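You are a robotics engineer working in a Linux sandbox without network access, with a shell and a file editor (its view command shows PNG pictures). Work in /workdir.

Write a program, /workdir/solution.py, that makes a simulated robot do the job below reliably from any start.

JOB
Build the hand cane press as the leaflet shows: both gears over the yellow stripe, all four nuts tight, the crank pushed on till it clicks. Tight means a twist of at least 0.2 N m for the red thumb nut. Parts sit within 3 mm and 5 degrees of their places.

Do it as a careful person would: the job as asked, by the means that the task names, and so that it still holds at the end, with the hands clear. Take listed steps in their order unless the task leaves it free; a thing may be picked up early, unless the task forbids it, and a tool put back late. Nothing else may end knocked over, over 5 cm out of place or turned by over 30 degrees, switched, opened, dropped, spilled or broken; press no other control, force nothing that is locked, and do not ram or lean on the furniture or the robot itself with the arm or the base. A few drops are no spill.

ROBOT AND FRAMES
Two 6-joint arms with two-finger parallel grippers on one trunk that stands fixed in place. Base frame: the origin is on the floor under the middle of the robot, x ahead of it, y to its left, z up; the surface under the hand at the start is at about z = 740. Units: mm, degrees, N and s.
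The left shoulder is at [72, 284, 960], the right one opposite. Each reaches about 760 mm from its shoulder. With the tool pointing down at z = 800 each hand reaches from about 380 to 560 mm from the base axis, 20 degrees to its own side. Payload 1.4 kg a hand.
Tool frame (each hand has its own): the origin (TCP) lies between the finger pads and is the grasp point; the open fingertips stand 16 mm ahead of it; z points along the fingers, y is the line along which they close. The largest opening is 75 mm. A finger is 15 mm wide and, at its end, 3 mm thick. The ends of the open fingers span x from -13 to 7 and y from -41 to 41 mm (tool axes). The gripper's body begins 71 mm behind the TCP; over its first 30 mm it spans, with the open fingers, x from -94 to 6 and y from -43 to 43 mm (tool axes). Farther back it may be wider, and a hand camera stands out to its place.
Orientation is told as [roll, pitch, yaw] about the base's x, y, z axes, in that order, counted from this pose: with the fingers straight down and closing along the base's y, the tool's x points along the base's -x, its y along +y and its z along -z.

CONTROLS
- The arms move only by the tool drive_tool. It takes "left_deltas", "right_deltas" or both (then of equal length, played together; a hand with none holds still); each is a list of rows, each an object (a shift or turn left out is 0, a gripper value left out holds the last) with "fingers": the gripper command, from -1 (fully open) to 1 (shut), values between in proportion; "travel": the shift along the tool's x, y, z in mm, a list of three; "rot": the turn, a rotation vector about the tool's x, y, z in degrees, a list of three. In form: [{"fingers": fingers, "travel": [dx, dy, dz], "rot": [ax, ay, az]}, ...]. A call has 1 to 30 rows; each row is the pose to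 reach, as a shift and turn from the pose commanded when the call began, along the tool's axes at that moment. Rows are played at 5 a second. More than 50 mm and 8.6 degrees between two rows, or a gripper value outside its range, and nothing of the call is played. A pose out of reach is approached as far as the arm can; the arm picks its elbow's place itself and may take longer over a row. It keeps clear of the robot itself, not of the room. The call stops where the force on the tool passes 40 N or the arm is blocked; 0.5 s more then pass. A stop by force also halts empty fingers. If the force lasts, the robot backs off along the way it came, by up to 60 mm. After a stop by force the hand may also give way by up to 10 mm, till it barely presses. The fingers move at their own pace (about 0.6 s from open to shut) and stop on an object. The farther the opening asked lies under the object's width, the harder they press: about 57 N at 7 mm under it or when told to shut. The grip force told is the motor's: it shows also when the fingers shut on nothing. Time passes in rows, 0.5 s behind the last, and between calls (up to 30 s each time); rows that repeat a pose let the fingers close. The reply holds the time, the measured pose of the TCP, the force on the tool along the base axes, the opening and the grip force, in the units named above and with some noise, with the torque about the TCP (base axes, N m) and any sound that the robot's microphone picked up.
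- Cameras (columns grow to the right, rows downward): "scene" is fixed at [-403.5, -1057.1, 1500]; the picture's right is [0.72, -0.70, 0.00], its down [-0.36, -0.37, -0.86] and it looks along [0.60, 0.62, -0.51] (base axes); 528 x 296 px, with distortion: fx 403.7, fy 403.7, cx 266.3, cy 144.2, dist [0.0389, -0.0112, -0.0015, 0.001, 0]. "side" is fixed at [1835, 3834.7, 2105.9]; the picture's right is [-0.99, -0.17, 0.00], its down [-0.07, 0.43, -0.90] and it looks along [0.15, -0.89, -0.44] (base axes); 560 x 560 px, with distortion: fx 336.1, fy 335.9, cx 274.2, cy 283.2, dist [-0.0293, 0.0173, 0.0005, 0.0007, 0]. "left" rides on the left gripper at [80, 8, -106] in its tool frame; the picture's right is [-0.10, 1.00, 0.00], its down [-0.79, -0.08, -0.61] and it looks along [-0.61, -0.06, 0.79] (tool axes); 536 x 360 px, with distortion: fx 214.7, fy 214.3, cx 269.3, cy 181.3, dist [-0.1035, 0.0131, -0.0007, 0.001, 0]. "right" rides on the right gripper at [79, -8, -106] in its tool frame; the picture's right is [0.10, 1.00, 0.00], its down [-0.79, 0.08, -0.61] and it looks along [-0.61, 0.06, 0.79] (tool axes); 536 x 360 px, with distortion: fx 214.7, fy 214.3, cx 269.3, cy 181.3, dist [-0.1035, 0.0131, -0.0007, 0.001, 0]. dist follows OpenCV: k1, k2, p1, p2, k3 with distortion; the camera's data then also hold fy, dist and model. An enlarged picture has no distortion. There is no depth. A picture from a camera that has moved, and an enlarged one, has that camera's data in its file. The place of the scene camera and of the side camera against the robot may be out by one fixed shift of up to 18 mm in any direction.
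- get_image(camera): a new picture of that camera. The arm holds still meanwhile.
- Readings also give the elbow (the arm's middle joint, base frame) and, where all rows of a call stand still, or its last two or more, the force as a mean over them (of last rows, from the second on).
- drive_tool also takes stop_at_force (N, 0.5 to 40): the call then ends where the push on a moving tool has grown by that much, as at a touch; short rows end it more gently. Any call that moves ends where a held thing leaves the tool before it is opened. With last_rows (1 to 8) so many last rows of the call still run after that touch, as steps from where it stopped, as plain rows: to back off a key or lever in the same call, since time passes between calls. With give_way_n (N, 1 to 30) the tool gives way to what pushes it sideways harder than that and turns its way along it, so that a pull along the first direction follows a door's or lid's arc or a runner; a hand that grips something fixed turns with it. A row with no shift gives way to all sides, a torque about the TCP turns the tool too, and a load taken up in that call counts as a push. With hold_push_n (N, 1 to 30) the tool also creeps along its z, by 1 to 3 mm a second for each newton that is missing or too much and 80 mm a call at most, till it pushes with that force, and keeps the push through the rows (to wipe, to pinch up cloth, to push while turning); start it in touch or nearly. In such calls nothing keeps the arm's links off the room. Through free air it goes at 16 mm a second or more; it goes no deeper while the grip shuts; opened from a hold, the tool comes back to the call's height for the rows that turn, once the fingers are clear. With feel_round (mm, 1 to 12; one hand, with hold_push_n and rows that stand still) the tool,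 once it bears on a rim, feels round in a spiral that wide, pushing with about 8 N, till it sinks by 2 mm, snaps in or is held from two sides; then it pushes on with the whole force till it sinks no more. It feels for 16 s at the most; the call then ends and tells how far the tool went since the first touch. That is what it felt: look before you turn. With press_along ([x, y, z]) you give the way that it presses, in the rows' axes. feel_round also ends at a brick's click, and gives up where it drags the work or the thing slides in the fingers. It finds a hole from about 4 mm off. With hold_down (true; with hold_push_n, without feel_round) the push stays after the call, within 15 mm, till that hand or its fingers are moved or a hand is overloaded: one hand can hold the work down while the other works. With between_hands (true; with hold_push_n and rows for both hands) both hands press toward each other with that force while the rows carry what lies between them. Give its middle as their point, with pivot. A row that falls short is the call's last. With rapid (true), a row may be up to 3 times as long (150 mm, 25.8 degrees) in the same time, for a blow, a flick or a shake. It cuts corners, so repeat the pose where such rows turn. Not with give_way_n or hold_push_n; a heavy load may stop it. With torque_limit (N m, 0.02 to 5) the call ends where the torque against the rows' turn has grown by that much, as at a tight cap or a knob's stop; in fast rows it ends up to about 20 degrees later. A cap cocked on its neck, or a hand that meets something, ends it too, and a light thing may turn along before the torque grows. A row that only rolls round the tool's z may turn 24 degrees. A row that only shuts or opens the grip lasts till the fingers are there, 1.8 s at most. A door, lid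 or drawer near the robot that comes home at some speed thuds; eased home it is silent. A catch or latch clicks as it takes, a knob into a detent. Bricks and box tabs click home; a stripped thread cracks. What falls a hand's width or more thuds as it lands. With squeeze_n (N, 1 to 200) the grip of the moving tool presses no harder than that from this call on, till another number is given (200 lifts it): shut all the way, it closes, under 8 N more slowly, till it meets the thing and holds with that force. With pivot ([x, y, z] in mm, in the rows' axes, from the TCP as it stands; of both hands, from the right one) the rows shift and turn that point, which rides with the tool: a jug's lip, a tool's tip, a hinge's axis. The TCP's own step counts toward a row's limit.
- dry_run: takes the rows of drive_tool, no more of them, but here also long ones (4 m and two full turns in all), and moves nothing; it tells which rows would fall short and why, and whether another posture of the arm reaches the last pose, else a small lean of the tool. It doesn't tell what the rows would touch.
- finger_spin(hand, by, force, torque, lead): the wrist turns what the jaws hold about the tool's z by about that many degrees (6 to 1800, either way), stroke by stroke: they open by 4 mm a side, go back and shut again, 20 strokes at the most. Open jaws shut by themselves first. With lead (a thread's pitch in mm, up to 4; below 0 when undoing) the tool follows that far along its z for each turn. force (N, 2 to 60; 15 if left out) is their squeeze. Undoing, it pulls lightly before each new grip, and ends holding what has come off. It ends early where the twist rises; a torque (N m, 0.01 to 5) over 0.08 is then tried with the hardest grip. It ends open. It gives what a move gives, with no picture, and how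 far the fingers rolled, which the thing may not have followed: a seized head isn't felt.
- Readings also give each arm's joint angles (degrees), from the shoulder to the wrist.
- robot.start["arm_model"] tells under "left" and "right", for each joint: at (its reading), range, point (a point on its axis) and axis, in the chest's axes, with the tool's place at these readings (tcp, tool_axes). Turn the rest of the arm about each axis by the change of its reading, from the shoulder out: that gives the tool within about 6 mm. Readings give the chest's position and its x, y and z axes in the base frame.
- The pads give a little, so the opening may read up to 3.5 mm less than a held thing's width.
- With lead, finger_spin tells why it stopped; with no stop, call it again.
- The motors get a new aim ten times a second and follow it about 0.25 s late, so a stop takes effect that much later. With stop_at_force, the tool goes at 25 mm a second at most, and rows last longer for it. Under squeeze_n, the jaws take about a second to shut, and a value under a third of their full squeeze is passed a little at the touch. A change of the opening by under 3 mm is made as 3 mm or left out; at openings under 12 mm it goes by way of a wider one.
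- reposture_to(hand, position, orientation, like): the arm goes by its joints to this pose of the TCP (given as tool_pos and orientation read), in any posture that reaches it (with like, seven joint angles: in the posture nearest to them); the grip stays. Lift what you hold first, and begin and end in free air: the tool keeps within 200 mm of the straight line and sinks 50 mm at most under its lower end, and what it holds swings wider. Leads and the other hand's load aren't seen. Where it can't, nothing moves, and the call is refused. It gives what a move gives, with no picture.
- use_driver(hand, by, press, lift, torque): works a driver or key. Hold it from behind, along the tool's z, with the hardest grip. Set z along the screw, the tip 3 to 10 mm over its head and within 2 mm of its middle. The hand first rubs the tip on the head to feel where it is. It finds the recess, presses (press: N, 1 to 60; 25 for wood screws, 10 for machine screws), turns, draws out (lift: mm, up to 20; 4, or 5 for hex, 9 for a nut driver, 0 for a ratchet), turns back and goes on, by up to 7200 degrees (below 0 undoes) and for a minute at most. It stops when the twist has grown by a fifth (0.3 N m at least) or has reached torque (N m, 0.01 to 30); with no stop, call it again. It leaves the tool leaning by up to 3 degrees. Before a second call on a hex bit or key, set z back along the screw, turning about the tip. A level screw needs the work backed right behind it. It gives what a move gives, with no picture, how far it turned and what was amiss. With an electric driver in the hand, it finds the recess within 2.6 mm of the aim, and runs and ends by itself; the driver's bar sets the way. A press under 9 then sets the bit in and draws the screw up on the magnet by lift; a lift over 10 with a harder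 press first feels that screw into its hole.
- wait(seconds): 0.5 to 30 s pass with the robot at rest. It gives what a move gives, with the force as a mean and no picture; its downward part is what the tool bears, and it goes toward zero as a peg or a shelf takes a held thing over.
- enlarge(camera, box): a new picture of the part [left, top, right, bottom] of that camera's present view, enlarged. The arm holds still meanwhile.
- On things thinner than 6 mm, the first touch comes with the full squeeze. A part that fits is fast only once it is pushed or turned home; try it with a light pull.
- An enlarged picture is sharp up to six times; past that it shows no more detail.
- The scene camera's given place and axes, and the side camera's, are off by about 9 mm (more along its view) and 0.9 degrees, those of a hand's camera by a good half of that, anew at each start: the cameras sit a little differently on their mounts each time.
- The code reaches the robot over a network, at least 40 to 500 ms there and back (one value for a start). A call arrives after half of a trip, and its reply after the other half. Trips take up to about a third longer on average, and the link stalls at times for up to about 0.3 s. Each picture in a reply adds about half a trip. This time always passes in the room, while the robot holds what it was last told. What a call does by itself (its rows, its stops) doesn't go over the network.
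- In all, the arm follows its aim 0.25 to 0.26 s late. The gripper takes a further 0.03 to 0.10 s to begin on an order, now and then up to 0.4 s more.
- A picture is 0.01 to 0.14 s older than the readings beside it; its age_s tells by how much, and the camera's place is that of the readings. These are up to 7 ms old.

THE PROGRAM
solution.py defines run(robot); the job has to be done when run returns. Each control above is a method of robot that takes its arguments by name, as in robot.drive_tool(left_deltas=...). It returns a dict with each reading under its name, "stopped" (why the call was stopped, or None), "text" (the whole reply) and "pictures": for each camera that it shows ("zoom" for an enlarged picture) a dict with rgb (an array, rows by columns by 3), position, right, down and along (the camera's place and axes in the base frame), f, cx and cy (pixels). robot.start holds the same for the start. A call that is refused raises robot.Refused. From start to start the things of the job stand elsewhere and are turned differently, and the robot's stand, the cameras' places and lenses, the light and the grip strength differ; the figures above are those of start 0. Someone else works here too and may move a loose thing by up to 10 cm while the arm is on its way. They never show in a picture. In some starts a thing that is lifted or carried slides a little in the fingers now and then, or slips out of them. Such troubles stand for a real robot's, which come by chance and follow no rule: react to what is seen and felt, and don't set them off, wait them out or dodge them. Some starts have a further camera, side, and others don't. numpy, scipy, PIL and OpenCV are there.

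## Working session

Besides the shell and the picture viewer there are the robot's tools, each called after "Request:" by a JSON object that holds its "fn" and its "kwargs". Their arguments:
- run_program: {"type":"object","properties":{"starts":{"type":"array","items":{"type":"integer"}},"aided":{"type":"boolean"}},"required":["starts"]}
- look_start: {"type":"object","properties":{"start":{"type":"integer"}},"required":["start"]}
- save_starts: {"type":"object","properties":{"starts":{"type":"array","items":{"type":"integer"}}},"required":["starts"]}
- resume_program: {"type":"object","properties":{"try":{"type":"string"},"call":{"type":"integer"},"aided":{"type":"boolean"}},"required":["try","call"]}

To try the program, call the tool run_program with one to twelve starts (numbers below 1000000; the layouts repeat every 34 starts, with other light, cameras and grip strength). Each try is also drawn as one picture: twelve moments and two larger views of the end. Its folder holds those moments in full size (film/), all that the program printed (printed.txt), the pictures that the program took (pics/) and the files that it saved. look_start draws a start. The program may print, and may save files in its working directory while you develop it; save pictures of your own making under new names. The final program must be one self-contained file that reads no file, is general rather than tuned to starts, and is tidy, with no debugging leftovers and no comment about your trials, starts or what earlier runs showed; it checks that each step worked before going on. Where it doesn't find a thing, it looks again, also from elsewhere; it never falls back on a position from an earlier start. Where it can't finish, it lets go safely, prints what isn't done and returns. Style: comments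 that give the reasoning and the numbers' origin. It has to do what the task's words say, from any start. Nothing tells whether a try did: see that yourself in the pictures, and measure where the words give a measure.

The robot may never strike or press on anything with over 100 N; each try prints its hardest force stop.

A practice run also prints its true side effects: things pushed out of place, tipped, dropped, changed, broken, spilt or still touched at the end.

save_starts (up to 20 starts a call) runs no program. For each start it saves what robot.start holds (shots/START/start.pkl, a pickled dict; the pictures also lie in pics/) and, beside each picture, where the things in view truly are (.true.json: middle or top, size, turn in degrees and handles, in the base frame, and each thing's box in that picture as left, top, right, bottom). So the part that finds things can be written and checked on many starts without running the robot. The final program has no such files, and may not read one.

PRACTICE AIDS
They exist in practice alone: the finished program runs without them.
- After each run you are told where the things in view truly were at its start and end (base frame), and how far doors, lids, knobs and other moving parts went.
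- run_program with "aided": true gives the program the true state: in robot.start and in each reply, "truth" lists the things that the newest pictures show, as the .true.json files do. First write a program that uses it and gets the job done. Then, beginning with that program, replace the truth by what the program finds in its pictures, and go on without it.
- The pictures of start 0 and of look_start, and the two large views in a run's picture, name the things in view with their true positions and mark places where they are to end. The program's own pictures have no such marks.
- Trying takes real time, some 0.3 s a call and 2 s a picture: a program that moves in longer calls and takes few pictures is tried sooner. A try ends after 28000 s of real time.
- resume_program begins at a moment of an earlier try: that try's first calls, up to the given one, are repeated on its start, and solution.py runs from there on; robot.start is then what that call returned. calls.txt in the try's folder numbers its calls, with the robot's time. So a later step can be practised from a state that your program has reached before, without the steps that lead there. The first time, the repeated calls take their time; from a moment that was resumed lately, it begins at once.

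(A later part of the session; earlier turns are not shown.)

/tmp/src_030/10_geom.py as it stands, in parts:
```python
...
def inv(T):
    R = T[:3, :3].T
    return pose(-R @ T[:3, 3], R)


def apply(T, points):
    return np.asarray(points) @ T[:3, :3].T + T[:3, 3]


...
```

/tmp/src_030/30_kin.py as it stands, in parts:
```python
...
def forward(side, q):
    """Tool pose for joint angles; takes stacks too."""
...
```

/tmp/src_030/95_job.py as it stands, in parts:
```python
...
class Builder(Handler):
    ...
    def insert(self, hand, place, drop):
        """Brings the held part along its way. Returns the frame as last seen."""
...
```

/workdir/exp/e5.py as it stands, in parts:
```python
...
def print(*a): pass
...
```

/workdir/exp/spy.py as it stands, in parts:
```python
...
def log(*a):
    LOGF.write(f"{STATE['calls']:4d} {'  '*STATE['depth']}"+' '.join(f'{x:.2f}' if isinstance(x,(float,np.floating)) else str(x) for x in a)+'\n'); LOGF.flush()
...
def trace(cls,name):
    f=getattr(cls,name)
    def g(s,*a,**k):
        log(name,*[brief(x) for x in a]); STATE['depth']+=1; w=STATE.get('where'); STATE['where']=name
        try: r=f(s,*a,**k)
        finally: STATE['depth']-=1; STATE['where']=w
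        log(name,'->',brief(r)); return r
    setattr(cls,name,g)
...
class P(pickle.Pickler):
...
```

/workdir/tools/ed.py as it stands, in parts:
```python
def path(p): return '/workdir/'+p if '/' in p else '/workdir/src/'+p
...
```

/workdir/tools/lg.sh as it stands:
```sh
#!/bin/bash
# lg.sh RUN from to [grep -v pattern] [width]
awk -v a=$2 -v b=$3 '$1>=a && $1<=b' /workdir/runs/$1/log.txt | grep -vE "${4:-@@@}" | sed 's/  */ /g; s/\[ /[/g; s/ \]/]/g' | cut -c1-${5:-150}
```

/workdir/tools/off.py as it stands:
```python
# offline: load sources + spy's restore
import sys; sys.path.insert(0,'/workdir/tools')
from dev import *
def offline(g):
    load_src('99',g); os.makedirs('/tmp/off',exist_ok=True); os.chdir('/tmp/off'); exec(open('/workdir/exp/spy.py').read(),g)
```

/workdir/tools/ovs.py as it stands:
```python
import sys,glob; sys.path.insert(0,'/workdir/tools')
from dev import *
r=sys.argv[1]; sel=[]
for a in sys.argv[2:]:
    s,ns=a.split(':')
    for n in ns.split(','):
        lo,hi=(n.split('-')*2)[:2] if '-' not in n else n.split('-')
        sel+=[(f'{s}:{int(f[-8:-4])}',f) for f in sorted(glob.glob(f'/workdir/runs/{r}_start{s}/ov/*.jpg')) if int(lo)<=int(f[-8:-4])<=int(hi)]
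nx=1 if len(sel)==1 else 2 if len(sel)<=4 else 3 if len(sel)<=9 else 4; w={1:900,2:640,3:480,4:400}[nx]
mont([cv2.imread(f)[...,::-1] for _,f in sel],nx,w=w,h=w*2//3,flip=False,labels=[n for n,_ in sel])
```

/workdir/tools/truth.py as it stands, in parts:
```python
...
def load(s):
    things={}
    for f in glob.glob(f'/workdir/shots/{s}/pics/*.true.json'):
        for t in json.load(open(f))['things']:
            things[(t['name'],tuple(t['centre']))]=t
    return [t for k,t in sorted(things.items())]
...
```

View /workdir/view/a.png

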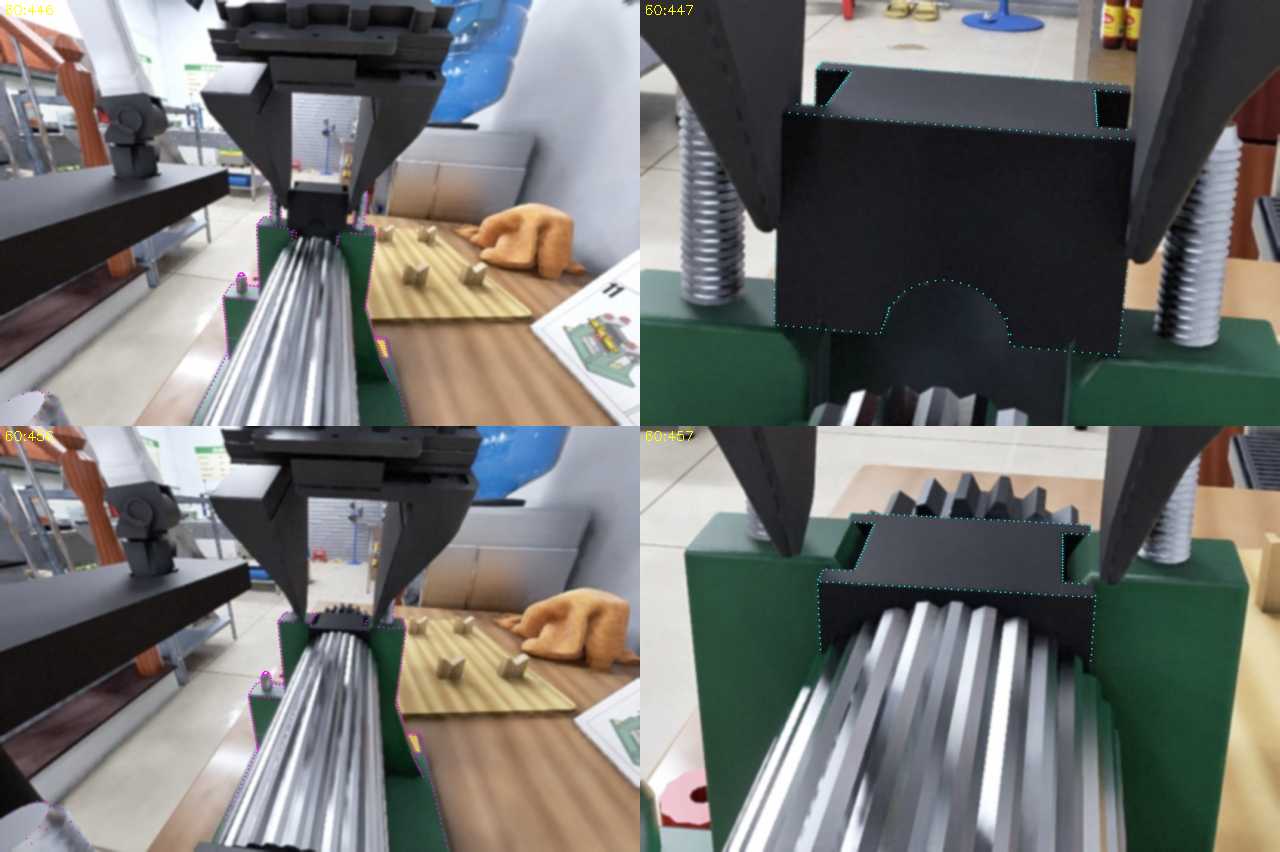

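```bash
cd /workdir && cat > tools/caught.py <<'E'
import sys; sys.path.insert(0,'/workdir/tools')
from off import *
offline(globals())
import re
for d in sorted(glob.glob(f'/workdir/runs/{sys.argv[1]}_start*')):
    L=open(d+'/log.txt').read().split('\n'); TR={t['call']:t for t in pickle.load(open(d+'/trace.pkl','rb'))}; out=[]
    for k,l in enumerate(L):
        w=l.split()
        if len(w)>3 and w[1]=='insert' and w[2]!='->':
            kind=w[3][:3]
            if kind in('nut','cra'): out.append('| '+kind)
        if len(w)>3 and w[1]=='caught' and w[2]=='->':
            c=int(w[0]); P=[forward(TR[c-i]['side'],TR[c-i]['true']) for i in (3,2,1,0)]
            out.append(f"{np.ptp([apply(inv(P[0]),p[:3,3])[1] for p in P[1:]]):.0f}")
            last=c
        if len(w)>3 and w[1]=='advance' and w[3]=='False' and kind in('nut','cra') and 'caught' not in L[k-1]: out.append('x')
    print(d[-2:],*out)
E
python3 tools/caught.py 030; tools/lg.sh 030_start63 1086 1202 "arch|sight (l|r)|check_hold|TRUTH|glide|settle|line_up|fit \[|sight ->|best crank 0.[89]|empty" 150 | head -90
```

```text
34 | nut 2 | nut 1 | nut x 2 | nut 1 | cra 5
54 | nut 4 | nut 3 | nut 3 | nut 1 | cra x 3
56 | nut 3 | nut 4 | nut | nut x x 2 | cra 3
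57 | nut 3 | nut 4 | nut | nut x x 4 | nut 4 | cra 16 17 6
58 | nut 3 | nut 4 | nut 4 | nut 4 | cra x 13 4
59 | nut 3 | nut 3 | nut 3 | nut 3 | cra x 15 5
60 | nut 3 | nut 3 | nut 3 | nut 4 | cra x 15 6
61 | nut x x x 2 | nut 3 | nut 4 | nut 4 | cra 5
62 | nut 4 | nut 3 | nut 3 | nut 4 | cra 5
63 | nut 4 | nut 3 | nut 4 | nut x x 4 | cra | cra x x x x x 9
1086 best feed plate 0.86 0.95 [-0.1 1. 0.8 -0.4 -1.6 0.2]
1086 check_place -> None
1086 fit_one -> None
1086 CHECKPOINT s9_0 call 1086 t 1593.90 cpu 63.23 rss 378 04:28:35
1086 fit_one .
1086 put_in .
1086 fetch .
1086 take crank@[573.6 -185.8 777.7] -1 .
1088 inspect right crank@[573.6 -185.8 777.7]
1089 inspect -> True
1092 right grip 0 -> 25.20 50.0 moved [-1.3 -0.8 -1.4 -0.1 0.3 0.]
1094 best crank 0.75 0.94 [2.1 -3. -2.6 -0.5 0.1 -0.8]
1094 best crank 0.49 0.93 [-0.8 1.4 6. -0.4 0.4 -1.5]
1094 best crank 0.59 0.92 [-1.1 1.1 4.9 4.3 3.3 -1.]
1094 best crank 0.28 0.89 [0.6 -2. -2.2 -7.6 -2.2 -3.4]
1094 best crank 0.75 0.94 [2.1 -3. -2.6 -0.5 0.1 -0.8]
1094 take -> (214,0)
1094 fetch -> (right,crank>[86. 0. 126.5],0.00)
1094 insert right crank>[86. 0. 126.5] 0.00
1096 MISHAP the frame is not where it was
1097 best crank 0.79 0.95 [-0.1 -0.6 0. -0.6 0.3 -1.7]
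1097 put_down right T[541.7 -184.6 748.2]
1099 best crank 0.79 0.95 [0.1 0.1 -0. -0.7 0. -0.2]
1101 let_go right
1103 right grip 37.20 -> 37.20 0.1 moved [0.1 -0.2 -0. -0. -0. -0.1]
1103 let_go -> None
1104 put_down -> None
1104 review_frame
1104 view_frame left 20 50 0
1107 view_frame -> True
1107 view_frame left 60 45 0
1109 view_frame -> True
1109 view_frame right 20 50 0
1112 view_frame -> True
1112 view_frame right 60 45 0
1114 view_frame -> True
1114 review_frame -> None
1114 draw_near . 45
1114 draw_near -> None
1114 fit_one .
1114 put_in .
1114 fetch .
1114 take crank@[574.6 -184.3 777.1] -1 .
1115 inspect right crank@[574.6 -184.3 777.1]
1116 inspect -> True
1119 right grip 0 -> 25.20 49.6 moved [-0.1 0.3 -0.8 -0. -0. 0.]
1121 take -> (214,0)
1121 fetch -> (right,crank>[86. 0. 126.5],0.00)
1121 insert right crank>[86. 0. 126.5] 0.00
1124 best crank 0.79 0.92 [-0.2 -0.4 0.1 -0.7 0.2 -1.2]
1128 best crank 0.78 0.92 [0. -0. -0. 0.1 -0. -0.2]
1131 advance right T[448.5 35.6 860.6] T[448.5 49.6 860.9]
1134 right rattle [450.8 25.3 861.4] miss [2.8 -7.9 -0.2 -0.2 0.4 -0.1] F [-1. -4.9 -2.] open 25.20
1135 right rattle [450.8 25.3 861.4] miss [2.7 -7.5 -0.2 -0.2 0.4 -0.1] F [0. -6.9 -1.6] open 25.20
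1135 advance -> False
1138 best crank 0.79 0.91 [-0.4 -0.2 -0.2 -0.7 0.2 1.]
1142 best crank 0.78 0.92 [0. 0. -0.2 -0.2 0.1 -0.1]
1144 advance right T[451.1 33.1 861.4] T[451.2 47. 861.9]
1147 right rattle [453.4 22.8 862.] miss [2.8 -6. 1.8 -0. -0.4 -0.] F [2.5 -4.8 -4.] open 25.20
1148 right rattle [453.4 22.8 862.] miss [2.6 -5.6 1.5 0.1 -0.5 -0.1] F [-4.4 -7.7 0.4] open 25.20
1148 advance -> False
1151 best crank 0.78 0.91 [-0.1 0.1 0.1 0. -0.1 0.1]
1153 advance right T[448.6 32.4 858.4] T[448.7 46.3 858.9]
1156 right rattle [450.9 22. 858.9] miss [2. -5.2 0.7 0.1 -0.2 0.2] F [-1.7 -4.5 -0.5] open 25.20
1157 right rattle [450.9 22. 858.9] miss [1.9 -4.8 1. 0.1 -0.2 0.1] F [0.2 -5.4 -2.] open 25.20
1157 advance -> False
1160 best crank 0.78 0.91 [-0.1 -0.1 -0.1 -0.1 0.1 0.1]
1163 advance right T[448.5 31.6 860.8] T[448.7 45.6 861.4]
1166 right rattle [450.8 21.3 861.3] miss [1.5 -5.2 2.5 0.2 -0.8 0.2] F [-1.7 -4.3 -1.1] open 25.20
1167 right rattle [450.8 21.3 861.3] miss [1.5 -4.3 2.8 0.2 -1.1 0.3] F [-0.8 -6.4 -1.6] open 25.20
1167 advance -> False
1170 best crank 0.79 0.91 [-0. -0.1 0.1 -0.1 0.1 -0.1]
1173 advance right T[449. 30.9 858.2] T[449.3 44.9 858.9]
1176 right rattle [451.2 20.7 858.5] miss [1.5 -3.7 -2.6 -0.5 1.2 -0.2] F [0. -4. -2.] open 25.20
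1177 right rattle [451.2 20.7 858.5] miss [1.3 -3.4 -2.5 -0.5 1.1 -0.1] F [-2.2 -6.5 -1.1] open 25.20
1177 advance -> False
1180 best crank 0.79 0.91 [0.2 0.6 -0. 0.1 -0.1 0.3]
1184 best crank 0.76 0.92 [-0.1 -0.3 -0.2 0.1 0. 0.2]
1184 best crank 0.70 0.92 [-2.9 -7.5 -2.1 0.9 -0.4 0.6]
1184 best crank 0.52 0.94 [1. -4.3 0.1 -0.3 1. 1.6]
1184 best crank 0.56 0.91 [2. -1.8 1.3 2.5 1.4 -3.1]
1184 best crank 0.73 0.92 [-4.4 0.1 -2.2 1.1 -0.7 1.6]
1184 best crank 0.77 0.91 [-0.1 -0.4 -0.2 0. 0. 0.2]
1184 best crank 0.59 0.93 [3.9 -1.9 2.2 2.3 -0.6 -2.1]
1185 advance right T[447.8 31.1 860.1] T[448. 45.1 860.8]
1188 right rattle [451. 20.7 861.3] miss [1.4 -3.8 2.2 0.2 -0.7 -0.1] F [-1.2 -3.8 -0.2] open 25.20
1189 right rattle [451. 20.7 861.3] miss [1.5 -3.3 2.1 0.2 -0.7 -0.1] F [-2.5 -7.5 -0.5] open 25.20
1189 caught right [0. 1. 0.1]
1190 right rattle [452.5 17.4 863.3] miss [0.2 -0.8 0.5 0.1 -0.2 0.1] F [0.9 -3.8 -1.6] open 25.20
1191 right rattle [448.6 16.1 870.7] miss [-1. -1.2 -4. -0.1 0.1 0.] F [0.4 -0.7 -3.2] open 25.20
```

```bash
cd /workdir && python3 - <<'E'
import glob,re
out=[]
for d in sorted(glob.glob('runs/030_start*')):
    L=open(d+'/log.txt').read().split('\n'); on=False; o=[]
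    for k,l in enumerate(L):
        w=l.split()
        if len(w)>3 and w[1]=='insert' and w[3].startswith('crank'): on=True; o.append(w[3])
        if on and len(w)>3 and w[1]=='fit': last=(w[0],w[3],w[4])
        if on and len(w)>3 and w[1]=='HELD' and w[2] in('line_up','insert'): o.append(f"{last} "+re.sub(' +',' ',l.split(w[2])[1].split(']')[0])+']' if w[2]=='line_up' else 'END'+re.sub(' +',' ',l.split(w[2])[1].split(']')[0])+']')
        if on and 'insert ->' in l: on='last'
        if on=='last' and 'HELD' in l: on=False
    print(d[-2:],*o)
E
python3 tools/ovs.py 030 63:1096,1127,1183,1184
```

```text
34 crank>[ ('1230', '0.69', '250')  [108.9 -0.3 125.9] END [ 94.1 -0.4 124.8]
54 crank>[ ('1169', '0.77', '279')  [110.2 0.5 124.7] ('1182', '0.77', '276')  [109.5 -0. 124.1] END [ 88.8 -0.3 125. ]
56 crank>[ ('1115', '0.76', '295')  [109.3 -0.8 125.3] END [ 89.9 -1.3 125.2]
57 crank>[ ('1192', '0.81', '200')  [109.6 -0.5 126.3] ('1203', '0.80', '196')  [109.1 -0.4 123.5] ('1214', '0.80', '195')  [109.1 -0.4 127.4] END [ 90.9 -3.1 130.2]
58 crank>[ ('1529', '0.73', '168')  [109.5 -1.3 124.4] ('1539', '0.73', '173')  [108.8 -0.3 123.5] ('1550', '0.73', '176')  [109. -0.8 128.8] END [ 89.5 -3. 131. ]
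59 crank>[ ('1147', '0.71', '203')  [109.3 -1.6 124.5] ('1157', '0.68', '221')  [108.6 -0.5 125.3] ('1168', '0.74', '204')  [109.3 -0.6 129. ] END [ 91.7 -2.4 129.3]
60 crank>[ ('1136', '0.67', '181')  [109.8 -3.4 124.3] ('1146', '0.68', '195')  [109. 1.7 124.4] ('1160', '0.66', '183')  [108.3 -0.2 127.8] END [ 97.6 -1.9 128.4]
61 crank>[ ('1145', '0.72', '324')  [108.7 2.5 125.7] END [ 89.5 -1.1 125.7]
62 crank>[ ('1147', '0.66', '145')  [108.5 -1.1 122.7] END [ 91.2 -1.7 125.2]
63 crank>[ crank>[ ('1127', '0.68', '171')  [108.7 -1.8 124.9] ('1141', '0.73', '142')  [109.1 0.6 127.8] ('1150', '0.70', '149')  [108.6 -0.7 125.6] ('1159', '0.71', '145')  [109.7 0.1 127.2] ('1169', '0.74', '150')  [109.4 1.3 119.1] ('1183', '0.73', '171')  [109.2 0.9 127. ] END [100.2 0.1 125.5]
```

View /workdir/view/a.png

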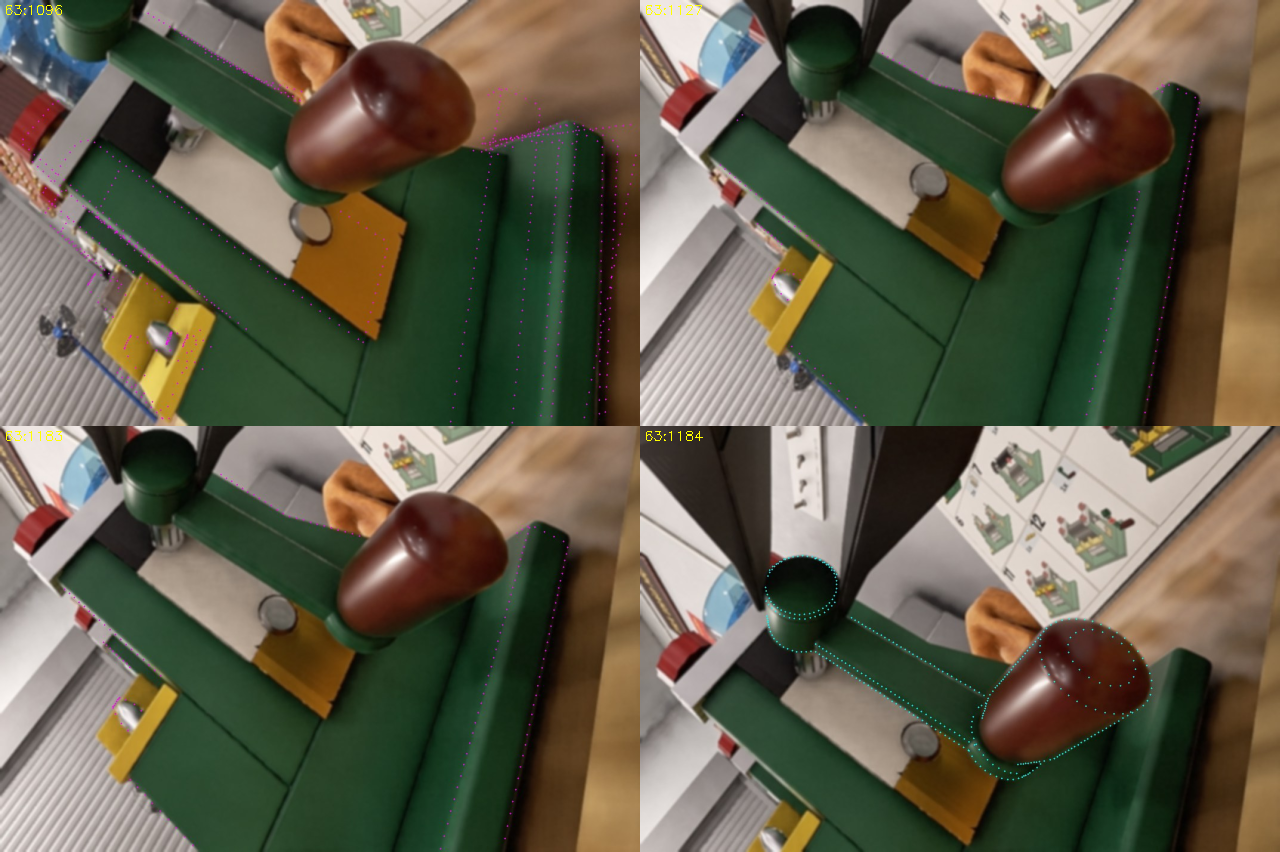

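```bash
cd /workdir && wc -l src/* && cat src/90_bench*
```

```text
    11 src/00_head.py
    88 src/10_geom.py
   142 src/20_shape.py
    95 src/30_kin.py
   107 src/40_models.py
   235 src/50_vision.py
   256 src/60_hand.py
    64 src/70_kinds.py
   266 src/75_find.py
   139 src/80_grips.py
   219 src/85_plan.py
   208 src/90_bench.py
   277 src/92_handle.py
   372 src/95_job.py
  2479 total
# ----------------------------------------------------------------------------
# Getting about, and getting to know the bench
# ----------------------------------------------------------------------------
class Unfinished(Exception):
    """A step could not be done."""


def folded(side, yaw):
    """A posture with the hand drawn in, high above the table; yaw counts outward."""
    return np.array([yaw * side, -8, 92, 78, 0, 0.0])


def seek_frame(picture, point):
    """The best (pose, score) for the press frame, turned any way, along the line of sight to a point."""
    poses = np.array([pose(picture.eye + k * (point - picture.eye) - 50 * UP, rot('z', a))
                      for a in range(-180, 180, 6) for k in np.geomspace(0.75, 1.33, 9)])
    fits = [fit(picture, FRAME, T, springs(30, 6), (24, 16, 10, 6), 'green', most=200)
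            for T in guesses(picture, FRAME, 'green', poses, 0.5, 10, 0.04)]
    T = max(fits, key=lambda found: found[1])[0]
    return max([fit(picture, FRAME, T @ twin, springs(30, 6), (10, 6, 4), 'green')[:2] for twin in HALF_TURN],
               key=lambda found: found[1])


class Bench:
    """Both hands, and what they have seen."""
    FRAME_MET = 0.55      # share of the frame's edges that a true fit meets

    def __init__(self, robot):
        self.robot, self.hands = robot, {side: Hand(robot, name) for name, side in SIDES.items()}
        self.hands[1].mate, self.hands[-1].mate = self.hands[-1], self.hands[1]
        self.world = World(self.hands)
        self.stands, self.sightings = [], []      # where the frame has stood; (hand, readings, stand, frame in the camera)

    # -- getting about -------------------------------------------------------
    def travel(self, hand, q, opening=None):
        """To posture q, over the lowest arch that is clear; the other hand gets out of the way first."""
        other = hand.mate
        if np.abs(other.q - folded(other.side, 20)).max() > 6:
            self.arch(other, folded(other.side, 20))
        return self.arch(hand, q, opening) or self.arch(hand, q, opening)

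    def arch(self, hand, q, opening=None):
        start, world, best = hand.q, self.world, (-np.inf, None)
        level = max(wrist_point(start)[1], wrist_point(q)[1])
        load = None if hand.part is None else apply(hand.held, hand.part.kind.shape.skin[::4])
        for height in [-np.inf, level] + [h for h in (130, 180, 230, 280, 330, 380) if h > level + 20]:
            corners = [start, raised(start, height), raised((start + q) / 2, height), raised(q, height), q]
            legs = [np.linspace(a, b, int(np.abs(b - a).max() / 2) + 2)[1:] for a, b in zip(corners, corners[1:])
                    if np.abs(b - a).max() > 0.1] or [q[None]]
            path = np.vstack(legs)
            tools = forward(hand.side, path)
            if world.ground is None:
                clear, spare = np.full(len(path), np.inf), min(height - 200, 0)      # with the wrist this high the hand clears the press
            else:
                # The arm trails its aim and cuts corners, so away from the ends it needs more room.
                way = np.cumsum(norm(np.diff(np.vstack([hand.tool[:3, 3], tools[:, :3, 3]]), axis=0)))
                clear = world.clearance(hand.side, tools, max(hand.opening, opening or 0), world.solids(hand.part), load, 16)
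                spare = (clear - np.minimum(0.25 * np.minimum(way, way[-1] - way) - 3, 22)).min()
            if spare > best[0] + 1:
                # Close to anything it goes by short rows, some 70 mm a second, so that a touch is a light one.
                rows = np.convolve(clear < 14, np.ones(3))[1:-1] > 0
                rows[np.cumsum([len(leg) for leg in legs]) - 1] = True
                best = (spare, [start, *path[rows]])
            if spare >= 0:
                break
        hand.bias *= 0.5      # it holds for one posture only
        return hand.play(best[1][1:-1] + [q + DEADBAND * np.sign(q - best[1][-2])], opening)

    def viewpoint(self, hand, point, distance, heading, dip, roll=0, off=16):
        """The posture nearest to looking at a point from so far along this heading and dip, or None.

        The point then shows off degrees from the tool's z, where the fingers don't hide it.
        """
        a, e, d = [v.ravel() for v in np.meshgrid(np.arange(-100, 101, 10), np.arange(15, 86, 5),
                                                  distance * np.array([0.8, 1, 1.2, 1.45, 1.75]))]
        aim = rot('z', a) @ rot('y', e)
        tools = np.tile(np.eye(4), (len(a), 1, 1))
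        tools[:, :3, :3] = aim @ rot('x', roll) @ rot('y', off - 90) @ TOOL_DOWN
        tools[:, :3, 3] = point - d[:, None] * aim[..., 0] - tools[:, :3, :3] @ hand.mount[:3, 3]
        q = joints(hand.side, tools)
        ends = np.array([(0, 45, 16), (0, -45, 16), *box((0, -94), (-65, 65), [-58]), (95, 0, -106), (-44, 0, -200)])
        ends = ends @ tools[:, :3, :3].transpose(0, 2, 1) + tools[:, None, :3, 3]
        local, bench = apply(inv(self.world.press), ends), apply(inv(self.stands[0]), ends)
        over_press = (np.abs(local[..., 0]) < 170) & (np.abs(local[..., 1]) < 150)
        # High over the loose parts and higher over the press; short of the leaflet, the trunk and the other arm.
        free = ((ends[..., 2] > TABLE_Z + np.where(over_press, 235, 140)) & (bench[..., 1] < 40) & (ends[..., 0] > 185)).all(1)
        free &= (hand.slack(tools) > 8) & (tools[:, 1, 3] * hand.side > -120)
        cost = np.where(free, ((a - heading) / 25) ** 2 + ((e - dip) / 10) ** 2 + (np.log(d / distance) / 0.15) ** 2, np.inf)
        return q[cost.argmin()] if free.any() else None

    # -- the frame as a gauge for the arms -------------------------------------
    def sight_frame(self, hand, picture, T, score):
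        """Notes a sighting; then fits the arms' joint offsets and the frame's stands to all sightings."""
        if score < self.FRAME_MET:
            return False
        if not self.stands:
            self.stands.append(T)
        self.sightings.append((hand.side, hand.read_q, len(self.stands) - 1, inv(picture.camera) @ T))

        def unpack(p):
            return {1: p[:6], -1: p[6:12]}, [pose((x, y, TABLE_Z), rot('z', a)) for x, y, a in p[12:].reshape(-1, 3)]

        def misfit(p):
            offsets, stands = unpack(p)
            # A sighting is good to about 1.5 mm and 0.3 degrees; the offsets are some 2 degrees.
            return np.concatenate([gap(stands[k], forward(side, q + offsets[side] + sag(q)) @ self.hands[side].mount @ C)
                                   / np.repeat((1.5, 0.3), 3) for side, q, k, C in self.sightings] + [p[:12] / 2])

        start = np.concatenate([self.hands[1].offsets, self.hands[-1].offsets] +
                               [(*S[:2, 3], np.degrees(np.arctan2(S[1, 0], S[0, 0]))) for S in self.stands])
        offsets, self.stands = unpack(least_squares(misfit, start, loss='soft_l1', f_scale=2).x)
        for side, offset in offsets.items():
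            self.hands[side].offsets = offset
        self.world.press = self.stands[-1]
        return True

    def fit_frame(self, picture, T, mm, reaches):
        """The frame's pose in a picture, expected within so many mm of T; the share of its edges that were met; those edges."""
        screens = [(p.kind.shape, T @ p.pose, 1.0) for p in self.world.parts if p.fitted]
        return fit(picture, FRAME, T, springs(mm, mm / 5), reaches, 'green', screens, most=700)

    def view_frame(self, hand, turned, dip, roll):
        """Sights the frame from the front, turned by so many degrees toward the hand's own side."""
        press = self.world.press
        middle, front = apply(press, 70 * UP), np.degrees(np.arctan2(press[1, 1], press[0, 1]))
        q = self.viewpoint(hand, middle, 300, front - turned * hand.side, dip, roll, 22)
        if q is None or not self.travel(hand, q, WIDEST):
            return False
        picture = hand.look(apply(press, FRAME.probes), 25)
        T = guesses(picture, FRAME, 'green', press[None], 0.4, 1, 0.04)[0]
        T, score, _ = self.fit_frame(picture, self.fit_frame(picture, T, 30, (24, 16, 10))[0], 30, (6, 4))
        return self.sight_frame(hand, picture, T, score) or self.sight_frame(hand, picture, *seek_frame(picture, middle))

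    def get_bearings(self):
        hands = list(self.hands.values())
        for hand in hands:
            hand.resync()
        drive_both(hands, [[folded(hand.side, -15)] for hand in hands], (WIDEST, WIDEST))
        for hand in hands:
            hand.find_mount()
        for yaw, hand in itertools.product((-15, -40, 10), hands):
            if self.stands:
                break
            self.travel(hand, folded(hand.side, yaw))
            picture = hand.look()
            stats, middles = cv2.connectedComponentsWithStats((picture.colour('green') > 0.5).astype(np.uint8))[2:]
            points = picture.on_level(middles[1:], TABLE_Z + 50)
            areas = stats[1:, 4] * (norm(points[:, :2]) < 950) * (points[:, 0] > 150)      # within the arms' reach
            for k in np.argsort(-areas)[:2]:
                if areas[k] > 100 and not self.stands:
                    close = hand.look(points[k], 160)
                    self.sight_frame(hand, close, *seek_frame(close, points[k]))
        if not self.stands:
            raise Unfinished('the press frame was not found')
        for hand in hands[::-1]:
            # Views that differ in every joint, so that each offset shows.
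            seen = [self.view_frame(hand, *view) for view in ((0, 30, 0), (20, 50, 60), (35, 55, -60), (70, 35, 0), (20, 65, 0))]
            if not any(seen):
                raise Unfinished(f'the {hand.name} camera could not make out the press frame')

    # -- the loose parts -------------------------------------------------------
    def overview(self, hand, point, turned=0, distance=310, margin=160):
        """A picture of the table round a point, or None if the hand can't get a view of it."""
        toward = point - shoulder(hand.side)
        q = self.viewpoint(hand, point, distance, np.degrees(np.arctan2(toward[1], toward[0])) + turned, 65, 0, 14)
        return hand.look(point, margin) if q is not None and self.travel(hand, q, WIDEST) else None

    def balance(self, hand, picture):
        """Sets a camera's gains by the table top in front of the frame."""
        points = apply(self.stands[0], box(range(-60, 61, 10), range(-200, -94, 10), [0]))
        points = points[picture.shows(points)]
        if len(points) > 20:
            shade = np.median(sample(picture.rgb, picture.project(points)[0][None])[0], axis=0)
            # A saturated channel tells nothing; green is the last to get there but blue.
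            hand.gains[:] = TABLE_RGB / shade if shade.max() < 240 else TABLE_RGB[1] / shade[1]

    def tour(self, turned=0, distance=310):
        pictures = []
        for side, (x, y) in itertools.product(self.hands, ((50, -170), (200, -160), (360, -160), (360, 10), (200, 10))):
            point = apply(self.stands[0], (-side * x, y, BOARD))
            hand = self.hands[side if x < 100 or side * point[1] > -60 else -side]      # the table may stand askew
            picture = self.overview(hand, point, turned * hand.side, distance)
            if picture is not None:
                pictures.append(picture)
                if x < 100 and len(self.stands) == 1:
                    self.balance(hand, picture)
        return pictures

    def note_parts(self, pictures):
        """Adds to the world the missing parts that the pictures show."""
        world = self.world
        known = [Part(p.kind, world.press @ p.pose if p.fitted else p.pose) for p in world.parts]
        found = find_parts(pictures, world.ground, world.press, known)
        for part in found:
            part.pose = shift(z=-world.hovering(part.kind, part.pose)) @ part.pose
            if part.kind in ROLLERS:
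                world.fixtures.append((CRADLES, part.pose))
        world.parts += found
        return found

    def survey(self):
        pictures = self.tour()
        self.world.ground = Ground(pictures, self.stands[0])
        self.note_parts(pictures)
        if len(self.world.parts) < sum(SOUGHT.values()):
            self.note_parts(self.tour(25, 260))
```

```bash
cd /workdir && cat src/92_handle*
```

```text
# ----------------------------------------------------------------------------
# Taking parts up and putting them down
# ----------------------------------------------------------------------------
class Handler(Bench):
    def relocate(self, picture, part, thorough):
        """Corrects a loose part's pose by a picture; False if it isn't there."""
        kind, screens = part.kind, self.world.screens(part)
        if not picture.shows(part.middle[None])[0] and not thorough:
            return False
        # From another posture the arm's errors shift things by up to 15 mm.
        T = guesses(picture, kind.shape, kind.colour, part.pose[None], 15 / kind.shape.radius, 1, 0.06)[0]
        ray = T[:3, 3] - picture.eye
        T[:3, 3] -= ray * self.world.hovering(kind, T) / ray[2]
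        stiffness = springs((10, 10, 3), 6 if kind.leans else (0.6, 0.6, 6))
        starts = [T, part.pose] + [T @ shift(x=x) for x in (-6, 6) if kind in ROLLERS]
        score, share, T = best_fit(picture, kind, starts if thorough else [T], stiffness, 4, screens)
        if thorough and score < GOOD_FIT and kind not in ROLLERS:
            other = recognise(picture, kind, picture.project(part.middle)[0], screens)[1]
            rival = (0,) if other is None else best_fit(picture, kind, [other], springs(3, 3), 2, screens)
            if rival[0] > score + 0.03 and rival[1] > 0.3:
                score, share, T = rival
        if score < FAIR_FIT + 0.06 * (not thorough) or share < 0.3:
            # Behind its neighbours it can't be checked; the fingers will tell.
            return thorough and outline_likeness(picture, kind, part.pose, screens)[1] < 0.4
        if kind is NUT:
            T = right_way_round(picture, T, screens)
        part.rise = self.world.hovering(kind, T)
        part.pose = shift(z=-part.rise) @ T
        return True

    def inspect(self, hand, part):
        """A close look at a part and its neighbours. If the part has gone, it is struck off."""
        world = self.world
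        near = [p for p in world.parts if p is not part and not p.fitted and p.kind not in ROLLERS
                and norm(p.middle - part.middle) < 45 + p.kind.shape.radius + min(part.kind.shape.radius, 30)]
        if near:
            picture = hand.look(np.vstack([apply(p.pose, p.kind.shape.probes) for p in near]), 15)
            for other in near:
                self.relocate(picture, other, False)
        if self.relocate(hand.look(apply(part.pose, part.kind.shape.probes), 24), part, True):
            return True
        world.parts.remove(part)
        self.search(part.middle)
        return False

    def search(self, point):
        """Looks for missing parts round a point, first with the hand that is nearer."""
        side = 1 if point[1] > 0 else -1
        for hand, turned in ((self.hands[side], 0), (self.hands[side], 30 * side), (self.hands[-side], 0)):
            picture = self.overview(hand, point, turned, margin=170)
            if picture is not None and self.note_parts([picture]):
                return True
        return False

    def take(self, part, side, onward):
        """Picks a part up. onward: what each grip, on each twin, will cost later. Returns the grip and twin."""
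        hand, kind, world = self.hands[side], part.kind, self.world
        later = onward.min(1) + kind.grip_costs
        for looks in range(4):
            costs, tools, spans = world.pick_costs(side, part, later)
            costs += later[:, None]
            if looks:
                costs += (3 - np.einsum('ijkl,kl->ij', tools[..., :3, :3], hand.tool[:3, :3])) * 4      # rather stay as it is
            if costs.min() == np.inf:
                return None
            i, j = np.unravel_index(costs.argmin(), costs.shape)
            tool, step = tools[i, j], gap(hand.tool, lifted(tools[i, j], HOVER))
            openings = np.minimum(spans[i, j] + 2 * PLAY + np.arange(0, 45, 2), WIDEST)
            if looks and norm(step[:3]) < 25 and norm(step[3:]) < 20 or looks == 3:
                break
            # The wider the fingers stand, the more the camera sees.
            clear = world.clearance(side, np.tile(lifted(tool, HOVER), (len(openings), 1, 1)), openings, world.solids())
            if not self.travel(hand, joints(side, lifted(tool, HOVER)), openings[(clear + openings / 100).argmax()]):
                return world.missed.append((side, tool))
            if not self.inspect(hand, part):
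                return None
        # The fingers go down halfway between the part and its neighbours.
        clear = world.clearance(side, np.tile(tool, (8, 1, 1)), openings[:8], world.solids(part))
        opening = openings[np.minimum(clear + 1.5, (openings[:8] - spans[i, j]) / 2).argmax()]
        tool, seen = shift(z=part.rise) @ tool, shift(z=part.rise) @ part.pose
        hand.glide(lifted(tool, HOVER), opening=opening)
        down = hand.glide(tool, 10) and hand.settle(tool, 2.5, 3) < (7 if kind in ROLLERS else 4.5)
        if down:
            hand.grip(0)
        if not down or not -5 < hand.opening - kind.widths[i] < 4.5:
            hand.grip(opening)
            hand.glide(lifted(hand.tool, HOVER), 10)
            return world.missed.append((side, tool))
        j = onward[i].argmin()
        hand.part, hand.width, hand.weight, hand.slipped_at = part, hand.opening, kind.weight, part.middle
        hand.held = inv(hand.tool) @ seen @ kind.twins[costs[i].argmin()] @ inv(kind.twins[j])
        hand.held = hand.squared(hand.held, inv(kind.grips[i, j]))
        above = shift(z=HOVER) @ hand.tool
        if not hand.glide(above, 12):      # at full reach, a roller's weight may make the arm lag so far that it stops
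            hand.glide(above, 6)
        self.check_hold(hand, mm=3)
        return i, j

    def check_hold(self, hand, press=None, mm=1.0):
        """Looks how the part lies in the fingers, expecting it within so many mm. False if it doesn't show there."""
        kind, held = hand.part.kind, hand.held
        picture = hand.look(apply(hand.tool @ held, kind.shape.probes), 8)
        tool, screens = hand.tool, self.world.screens(hand.part, press)

        def fitted(T, mm, degrees):
            # The pads fix it across them; along them it may slide and swing.
            stiffness = springs((mm, 0.7, mm), degrees if kind is NUT else (1.5, degrees, 1.5), tool[:3, :3])
            score, share, T = best_fit(picture, kind, [T], stiffness, 2 + mm, screens)
            if kind in BLOCKS:      # seen from its side, a block fits about as well when swung by 10 degrees
                score -= 0.012 * min(norm(gap(tool @ held, T)[3:]), 10)
            return score * (share > 0.2 and hand.touches(kind.shape, inv(tool) @ T)), T

        fits = [fitted(tool @ held, mm, degrees) for degrees in (2 * mm, 0.5)[:1 + (kind in BLOCKS)]]
        score, found = max(fits, key=lambda entry: entry[0])
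        if score < GOOD_FIT and outline_likeness(picture, kind, tool @ held, screens)[1] > 0.3:
            swings = np.arange(-5, 6) * (4 if kind.shape.radius > 45 else 8)
            swung = np.array([tool @ shift(z=z) @ turn('y', a) @ held for a in swings for z in (0, 6, 12)])
            starts = guesses(picture, kind.shape, kind.colour, swung, 8 / kind.shape.radius, 3, 0.05)
            starts = [tool @ shift(y=-(inv(tool) @ T @ inv(held))[1, 3]) @ inv(tool) @ T for T in starts]
            for rival, other in [fitted(T, 3, 6) for T in starts + [tool @ shift(x=x) @ held for x in (-5, 0, 5)]]:
                if rival - 0.05 > score:
                    score, found = rival - 0.05, other
        if score < 0.45:
            return False
        if kind is NUT:      # how its ribs stand is of no account
            found[:3, :3] = least_turn(tool[:3, :3] @ held[:3, 2], found[:3, 2]) @ tool[:3, :3] @ held[:3, :3]
            if score > FAIR_FIT:
                found = right_way_round(picture, found, screens)
        hand.held = inv(tool) @ found
        if hand.held[:3, 2] @ held[:3, 2] < 0:
            raise Mishap(f'the {kind.name} is held upside down')
        return True

    def let_go(self, hand, play=PLAY):
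        hand.relax()
        hand.grip(min(hand.width + 2 + 2 * play, WIDEST))
        hand.part = None

    def put_down(self, hand, T):
        """Sets the held part on the table at pose T."""
        part = hand.part
        if not self.travel(hand, joints(hand.side, shift(z=HOVER) @ T @ inv(hand.held))):
            raise Mishap('the arm was stopped on its way')
        self.check_hold(hand)
        tool = T @ inv(hand.held)
        hand.glide(shift(z=3) @ tool, 10)
        hand.weight = 0.0
        hand.glide(shift(z=-3) @ tool)      # a little too low, so that it surely rests
        part.pose = shift(z=-self.world.hovering(part.kind, hand.tool @ hand.held)) @ hand.tool @ hand.held
        self.let_go(hand)
        hand.glide(lifted(tool, HOVER), 12)

    def empty_hands(self):
        """After a mishap: puts down what a hand still holds, and looks for what it has lost."""
        world = self.world
        for side, hand in self.hands.items():
            if not hand.back_out() and hand.part:      # the part is stuck in the press
                hand.relax()
                hand.part.pose = hand.tool @ hand.held
                self.let_go(hand, 3)
                hand.glide(hand.tool @ shift(z=-50), 10)
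            part = hand.part
            if part and (self.check_hold(hand) or hand.opening > 4):
                poses, costs = world.resting_places(part.kind, world.solids(part))
                poses, costs = np.vstack([[part.pose], *poses]), np.r_[0, costs.ravel()]      # or back where it lay
                if part.kind in ROLLERS:      # anywhere but in its cradles it might roll off the table
                    poses, costs = poses[:1], costs[:1]
                poses = (poses[:, None] @ part.kind.twins).reshape(-1, 4, 4)
                tools = poses @ inv(hand.held)
                costs = np.repeat(costs, len(part.kind.twins)) + world.reach_costs(side, tools, TABLE_Z - 20)
                best = np.argsort(costs)[:300]
                costs = costs[best] - world.clearance(side, tools[best], hand.opening + 2 * PLAY, world.solids(part))
                if costs.min() == np.inf:
                    raise Unfinished(f'there is nowhere to put the {part.kind.name} down')
                self.put_down(hand, poses[best[costs.argmin()]])
            elif part:
                hand.part, hand.weight = None, 0.0
                world.parts.remove(part)
                self.search(np.r_[hand.slipped_at[:2], TABLE_Z + BOARD])

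    def move(self, part, ends, keep_out=(), worth=np.inf):
        """Carries a part to a spot from which it is better taken; False if there is no way to that costs less than worth."""
        starts = {side: self.world.pick_costs(side, part)[0] for side in self.hands}
        stop = self.world.stopover(part, starts, ends, keep_out)
        if stop is None or stop[0] > worth:
            return False
        _, side, T, there = stop
        if self.take(part, side, there):
            self.put_down(self.hands[side], T)
        return True

    def unblock(self, part, ends):
        """Moves away a neighbour that keeps the hands from a part. ends gives a kind's grip costs for fitting."""
        world = self.world
        near = [p for p in world.parts if p is not part and not p.fitted and p.kind not in ROLLERS
                and norm(p.middle - part.middle) < p.kind.shape.radius + part.kind.shape.radius + 50]
        near.sort(key=lambda p: min(world.pick_costs(side, part, without=p)[0].min() for side in self.hands))
        room_for_it = (Shape([box((-60, 60), (-60, 60), (-30, 30))], pitch=40), pose(part.middle))
        return any(self.move(p, ends(p.kind), [room_for_it]) for p in near)

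    # -- drawing the frame near --------------------------------------------------
    def draw_near(self, ends, within=15):
        """Slides the frame along the lane between the boards, to where both hands can reach into it."""
        world, bench = self.world, self.stands[0]
        ways = np.arange(0, 261, 5)
        middles = apply(bench, ways[:, None] * -Y_AXIS)
        way = ways[(middles[:, 0] > 427) & (world.ground.within(world.ground.table, middles) > 70)].max(initial=0)
        goal, lane = bench @ shift(y=-way), Shape([box((-108, 108), (-88 - way, 0), (0, 50))], pitch=40)
        if norm(gap(world.press, goal)[:3]) < within:
            return
        for _ in range(10):
            blocking = [p for p in world.parts if not p.fitted
                        and lane.distance(apply(inv(bench) @ p.pose, p.kind.shape.corners)).min() < 0]
            if not any(self.move(p, ends(p.kind, goal), [(lane, bench), (FRAME, goal)]) for p in blocking):
                break
        for splay in (12, 18, 15):
            self.drag(goal, splay)
            self.review_frame()
            if norm(gap(world.press, goal)[:3]) < within:
                break

    def review_frame(self):
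        """Finds out where the frame stands after it has moved."""
        self.stands.append(self.world.press)
        if not any([self.view_frame(hand, *view) for hand in self.hands.values() for view in ((20, 50, 0), (60, 45, 0))]):
            raise Unfinished('the press frame was lost from sight')

    def drag(self, goal, splay):
        """Each hand pinches a pier, the low pillar at the front of a cheek, and they draw the frame to the goal.

        The hands point inward by splay degrees, or they would be too close to each other.
        """
        world, start, hands = self.world, self.world.press, list(self.hands.values())
        grips, stands = [], np.array([start, *line(start, goal, 30, 5)])
        for hand in hands:
            across = rot('z', -hand.side * splay) @ X_AXIS
            options = np.array([T for T, _, _ in pinches((-hand.side * CHEEK_X, -60, 62), across, -UP, 15, range(20, 71, 5), [0])])
            tools = stands[:, None] @ options
            costs = strain(hand.slack(tools)).max(0) + tightness(world.clearance(hand.side, tools[0], 42, world.solids()))
            if costs.min() == np.inf:
                return
            grips.append(options[costs.argmin()])
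        arrived = []
        for hand, grip in zip(hands, grips):
            self.arch(hand, joints(hand.side, start @ grip @ shift(z=-60)), 50)
            picture = hand.look(apply(start, FRAME.probes))
            seen, score, _ = self.fit_frame(picture, start, 6, (16, 10, 6, 4))
            arrived.append(score > 0.45 and hand.glide(seen @ grip, 12, 42) and hand.settle(seen @ grip, 4, 2) < 6)
        if all(arrived):
            for hand in hands:
                hand.grip(0)
            self.pull(hands, goal)
        drive_both(hands, [[hand.q] * 3 for hand in hands], (44, 44))
        drive_both(hands, [hand.led(hand.straight(hand.tool, shift(z=30) @ hand.tool @ shift(z=-50), 15)) for hand in hands])

    def pull(self, hands, goal):
        aim = self.world.press
        grips = [inv(aim) @ hand.tool for hand in hands]
        pinched, leads = np.array([grip[:3, 3] for grip in grips]), np.zeros((2, 3))
        for _ in range(int(norm(gap(aim, goal)[:3]) / 12) + 10):
            # The arms give some 25 mm before the frame slides, so each aim leads by what its hand has lagged.
            # Across the lane they share one lead, so that they don't work against each other.
            lags = apply(inv(aim), [hand.tool[:3, 3] for hand in hands]) - pinched
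            lags[:, 0], lags[:, 2] = lags[:, 0].mean(), 0
            if np.allclose(aim, goal) and norm(lags).max() < 4 or norm(leads).max() > 55:
                break
            leads, aim = leads - 0.6 * lags, line(aim, goal, 12, 2)[0]
            if not drive_both(hands, [[joints(hand.side, aim @ shift(*lead) @ grip)] for hand, grip, lead in zip(hands, grips, leads)]):
                break
        # The arms must stop pulling before the fingers open, or they would spring away.
        drive_both(hands, [[hand.q] * 2 for hand in hands])
        tools = np.array([hand.tool[:3, 3] for hand in hands])
        across, before = tools[1] - tools[0], pinched[1] - pinched[0]
        R = rot('z', np.degrees(np.arctan2(across[1], across[0]) - np.arctan2(before[1], before[0])))
        self.world.press = pose(np.r_[(tools.mean(0) - R @ pinched.mean(0))[:2], TABLE_Z], R)
```

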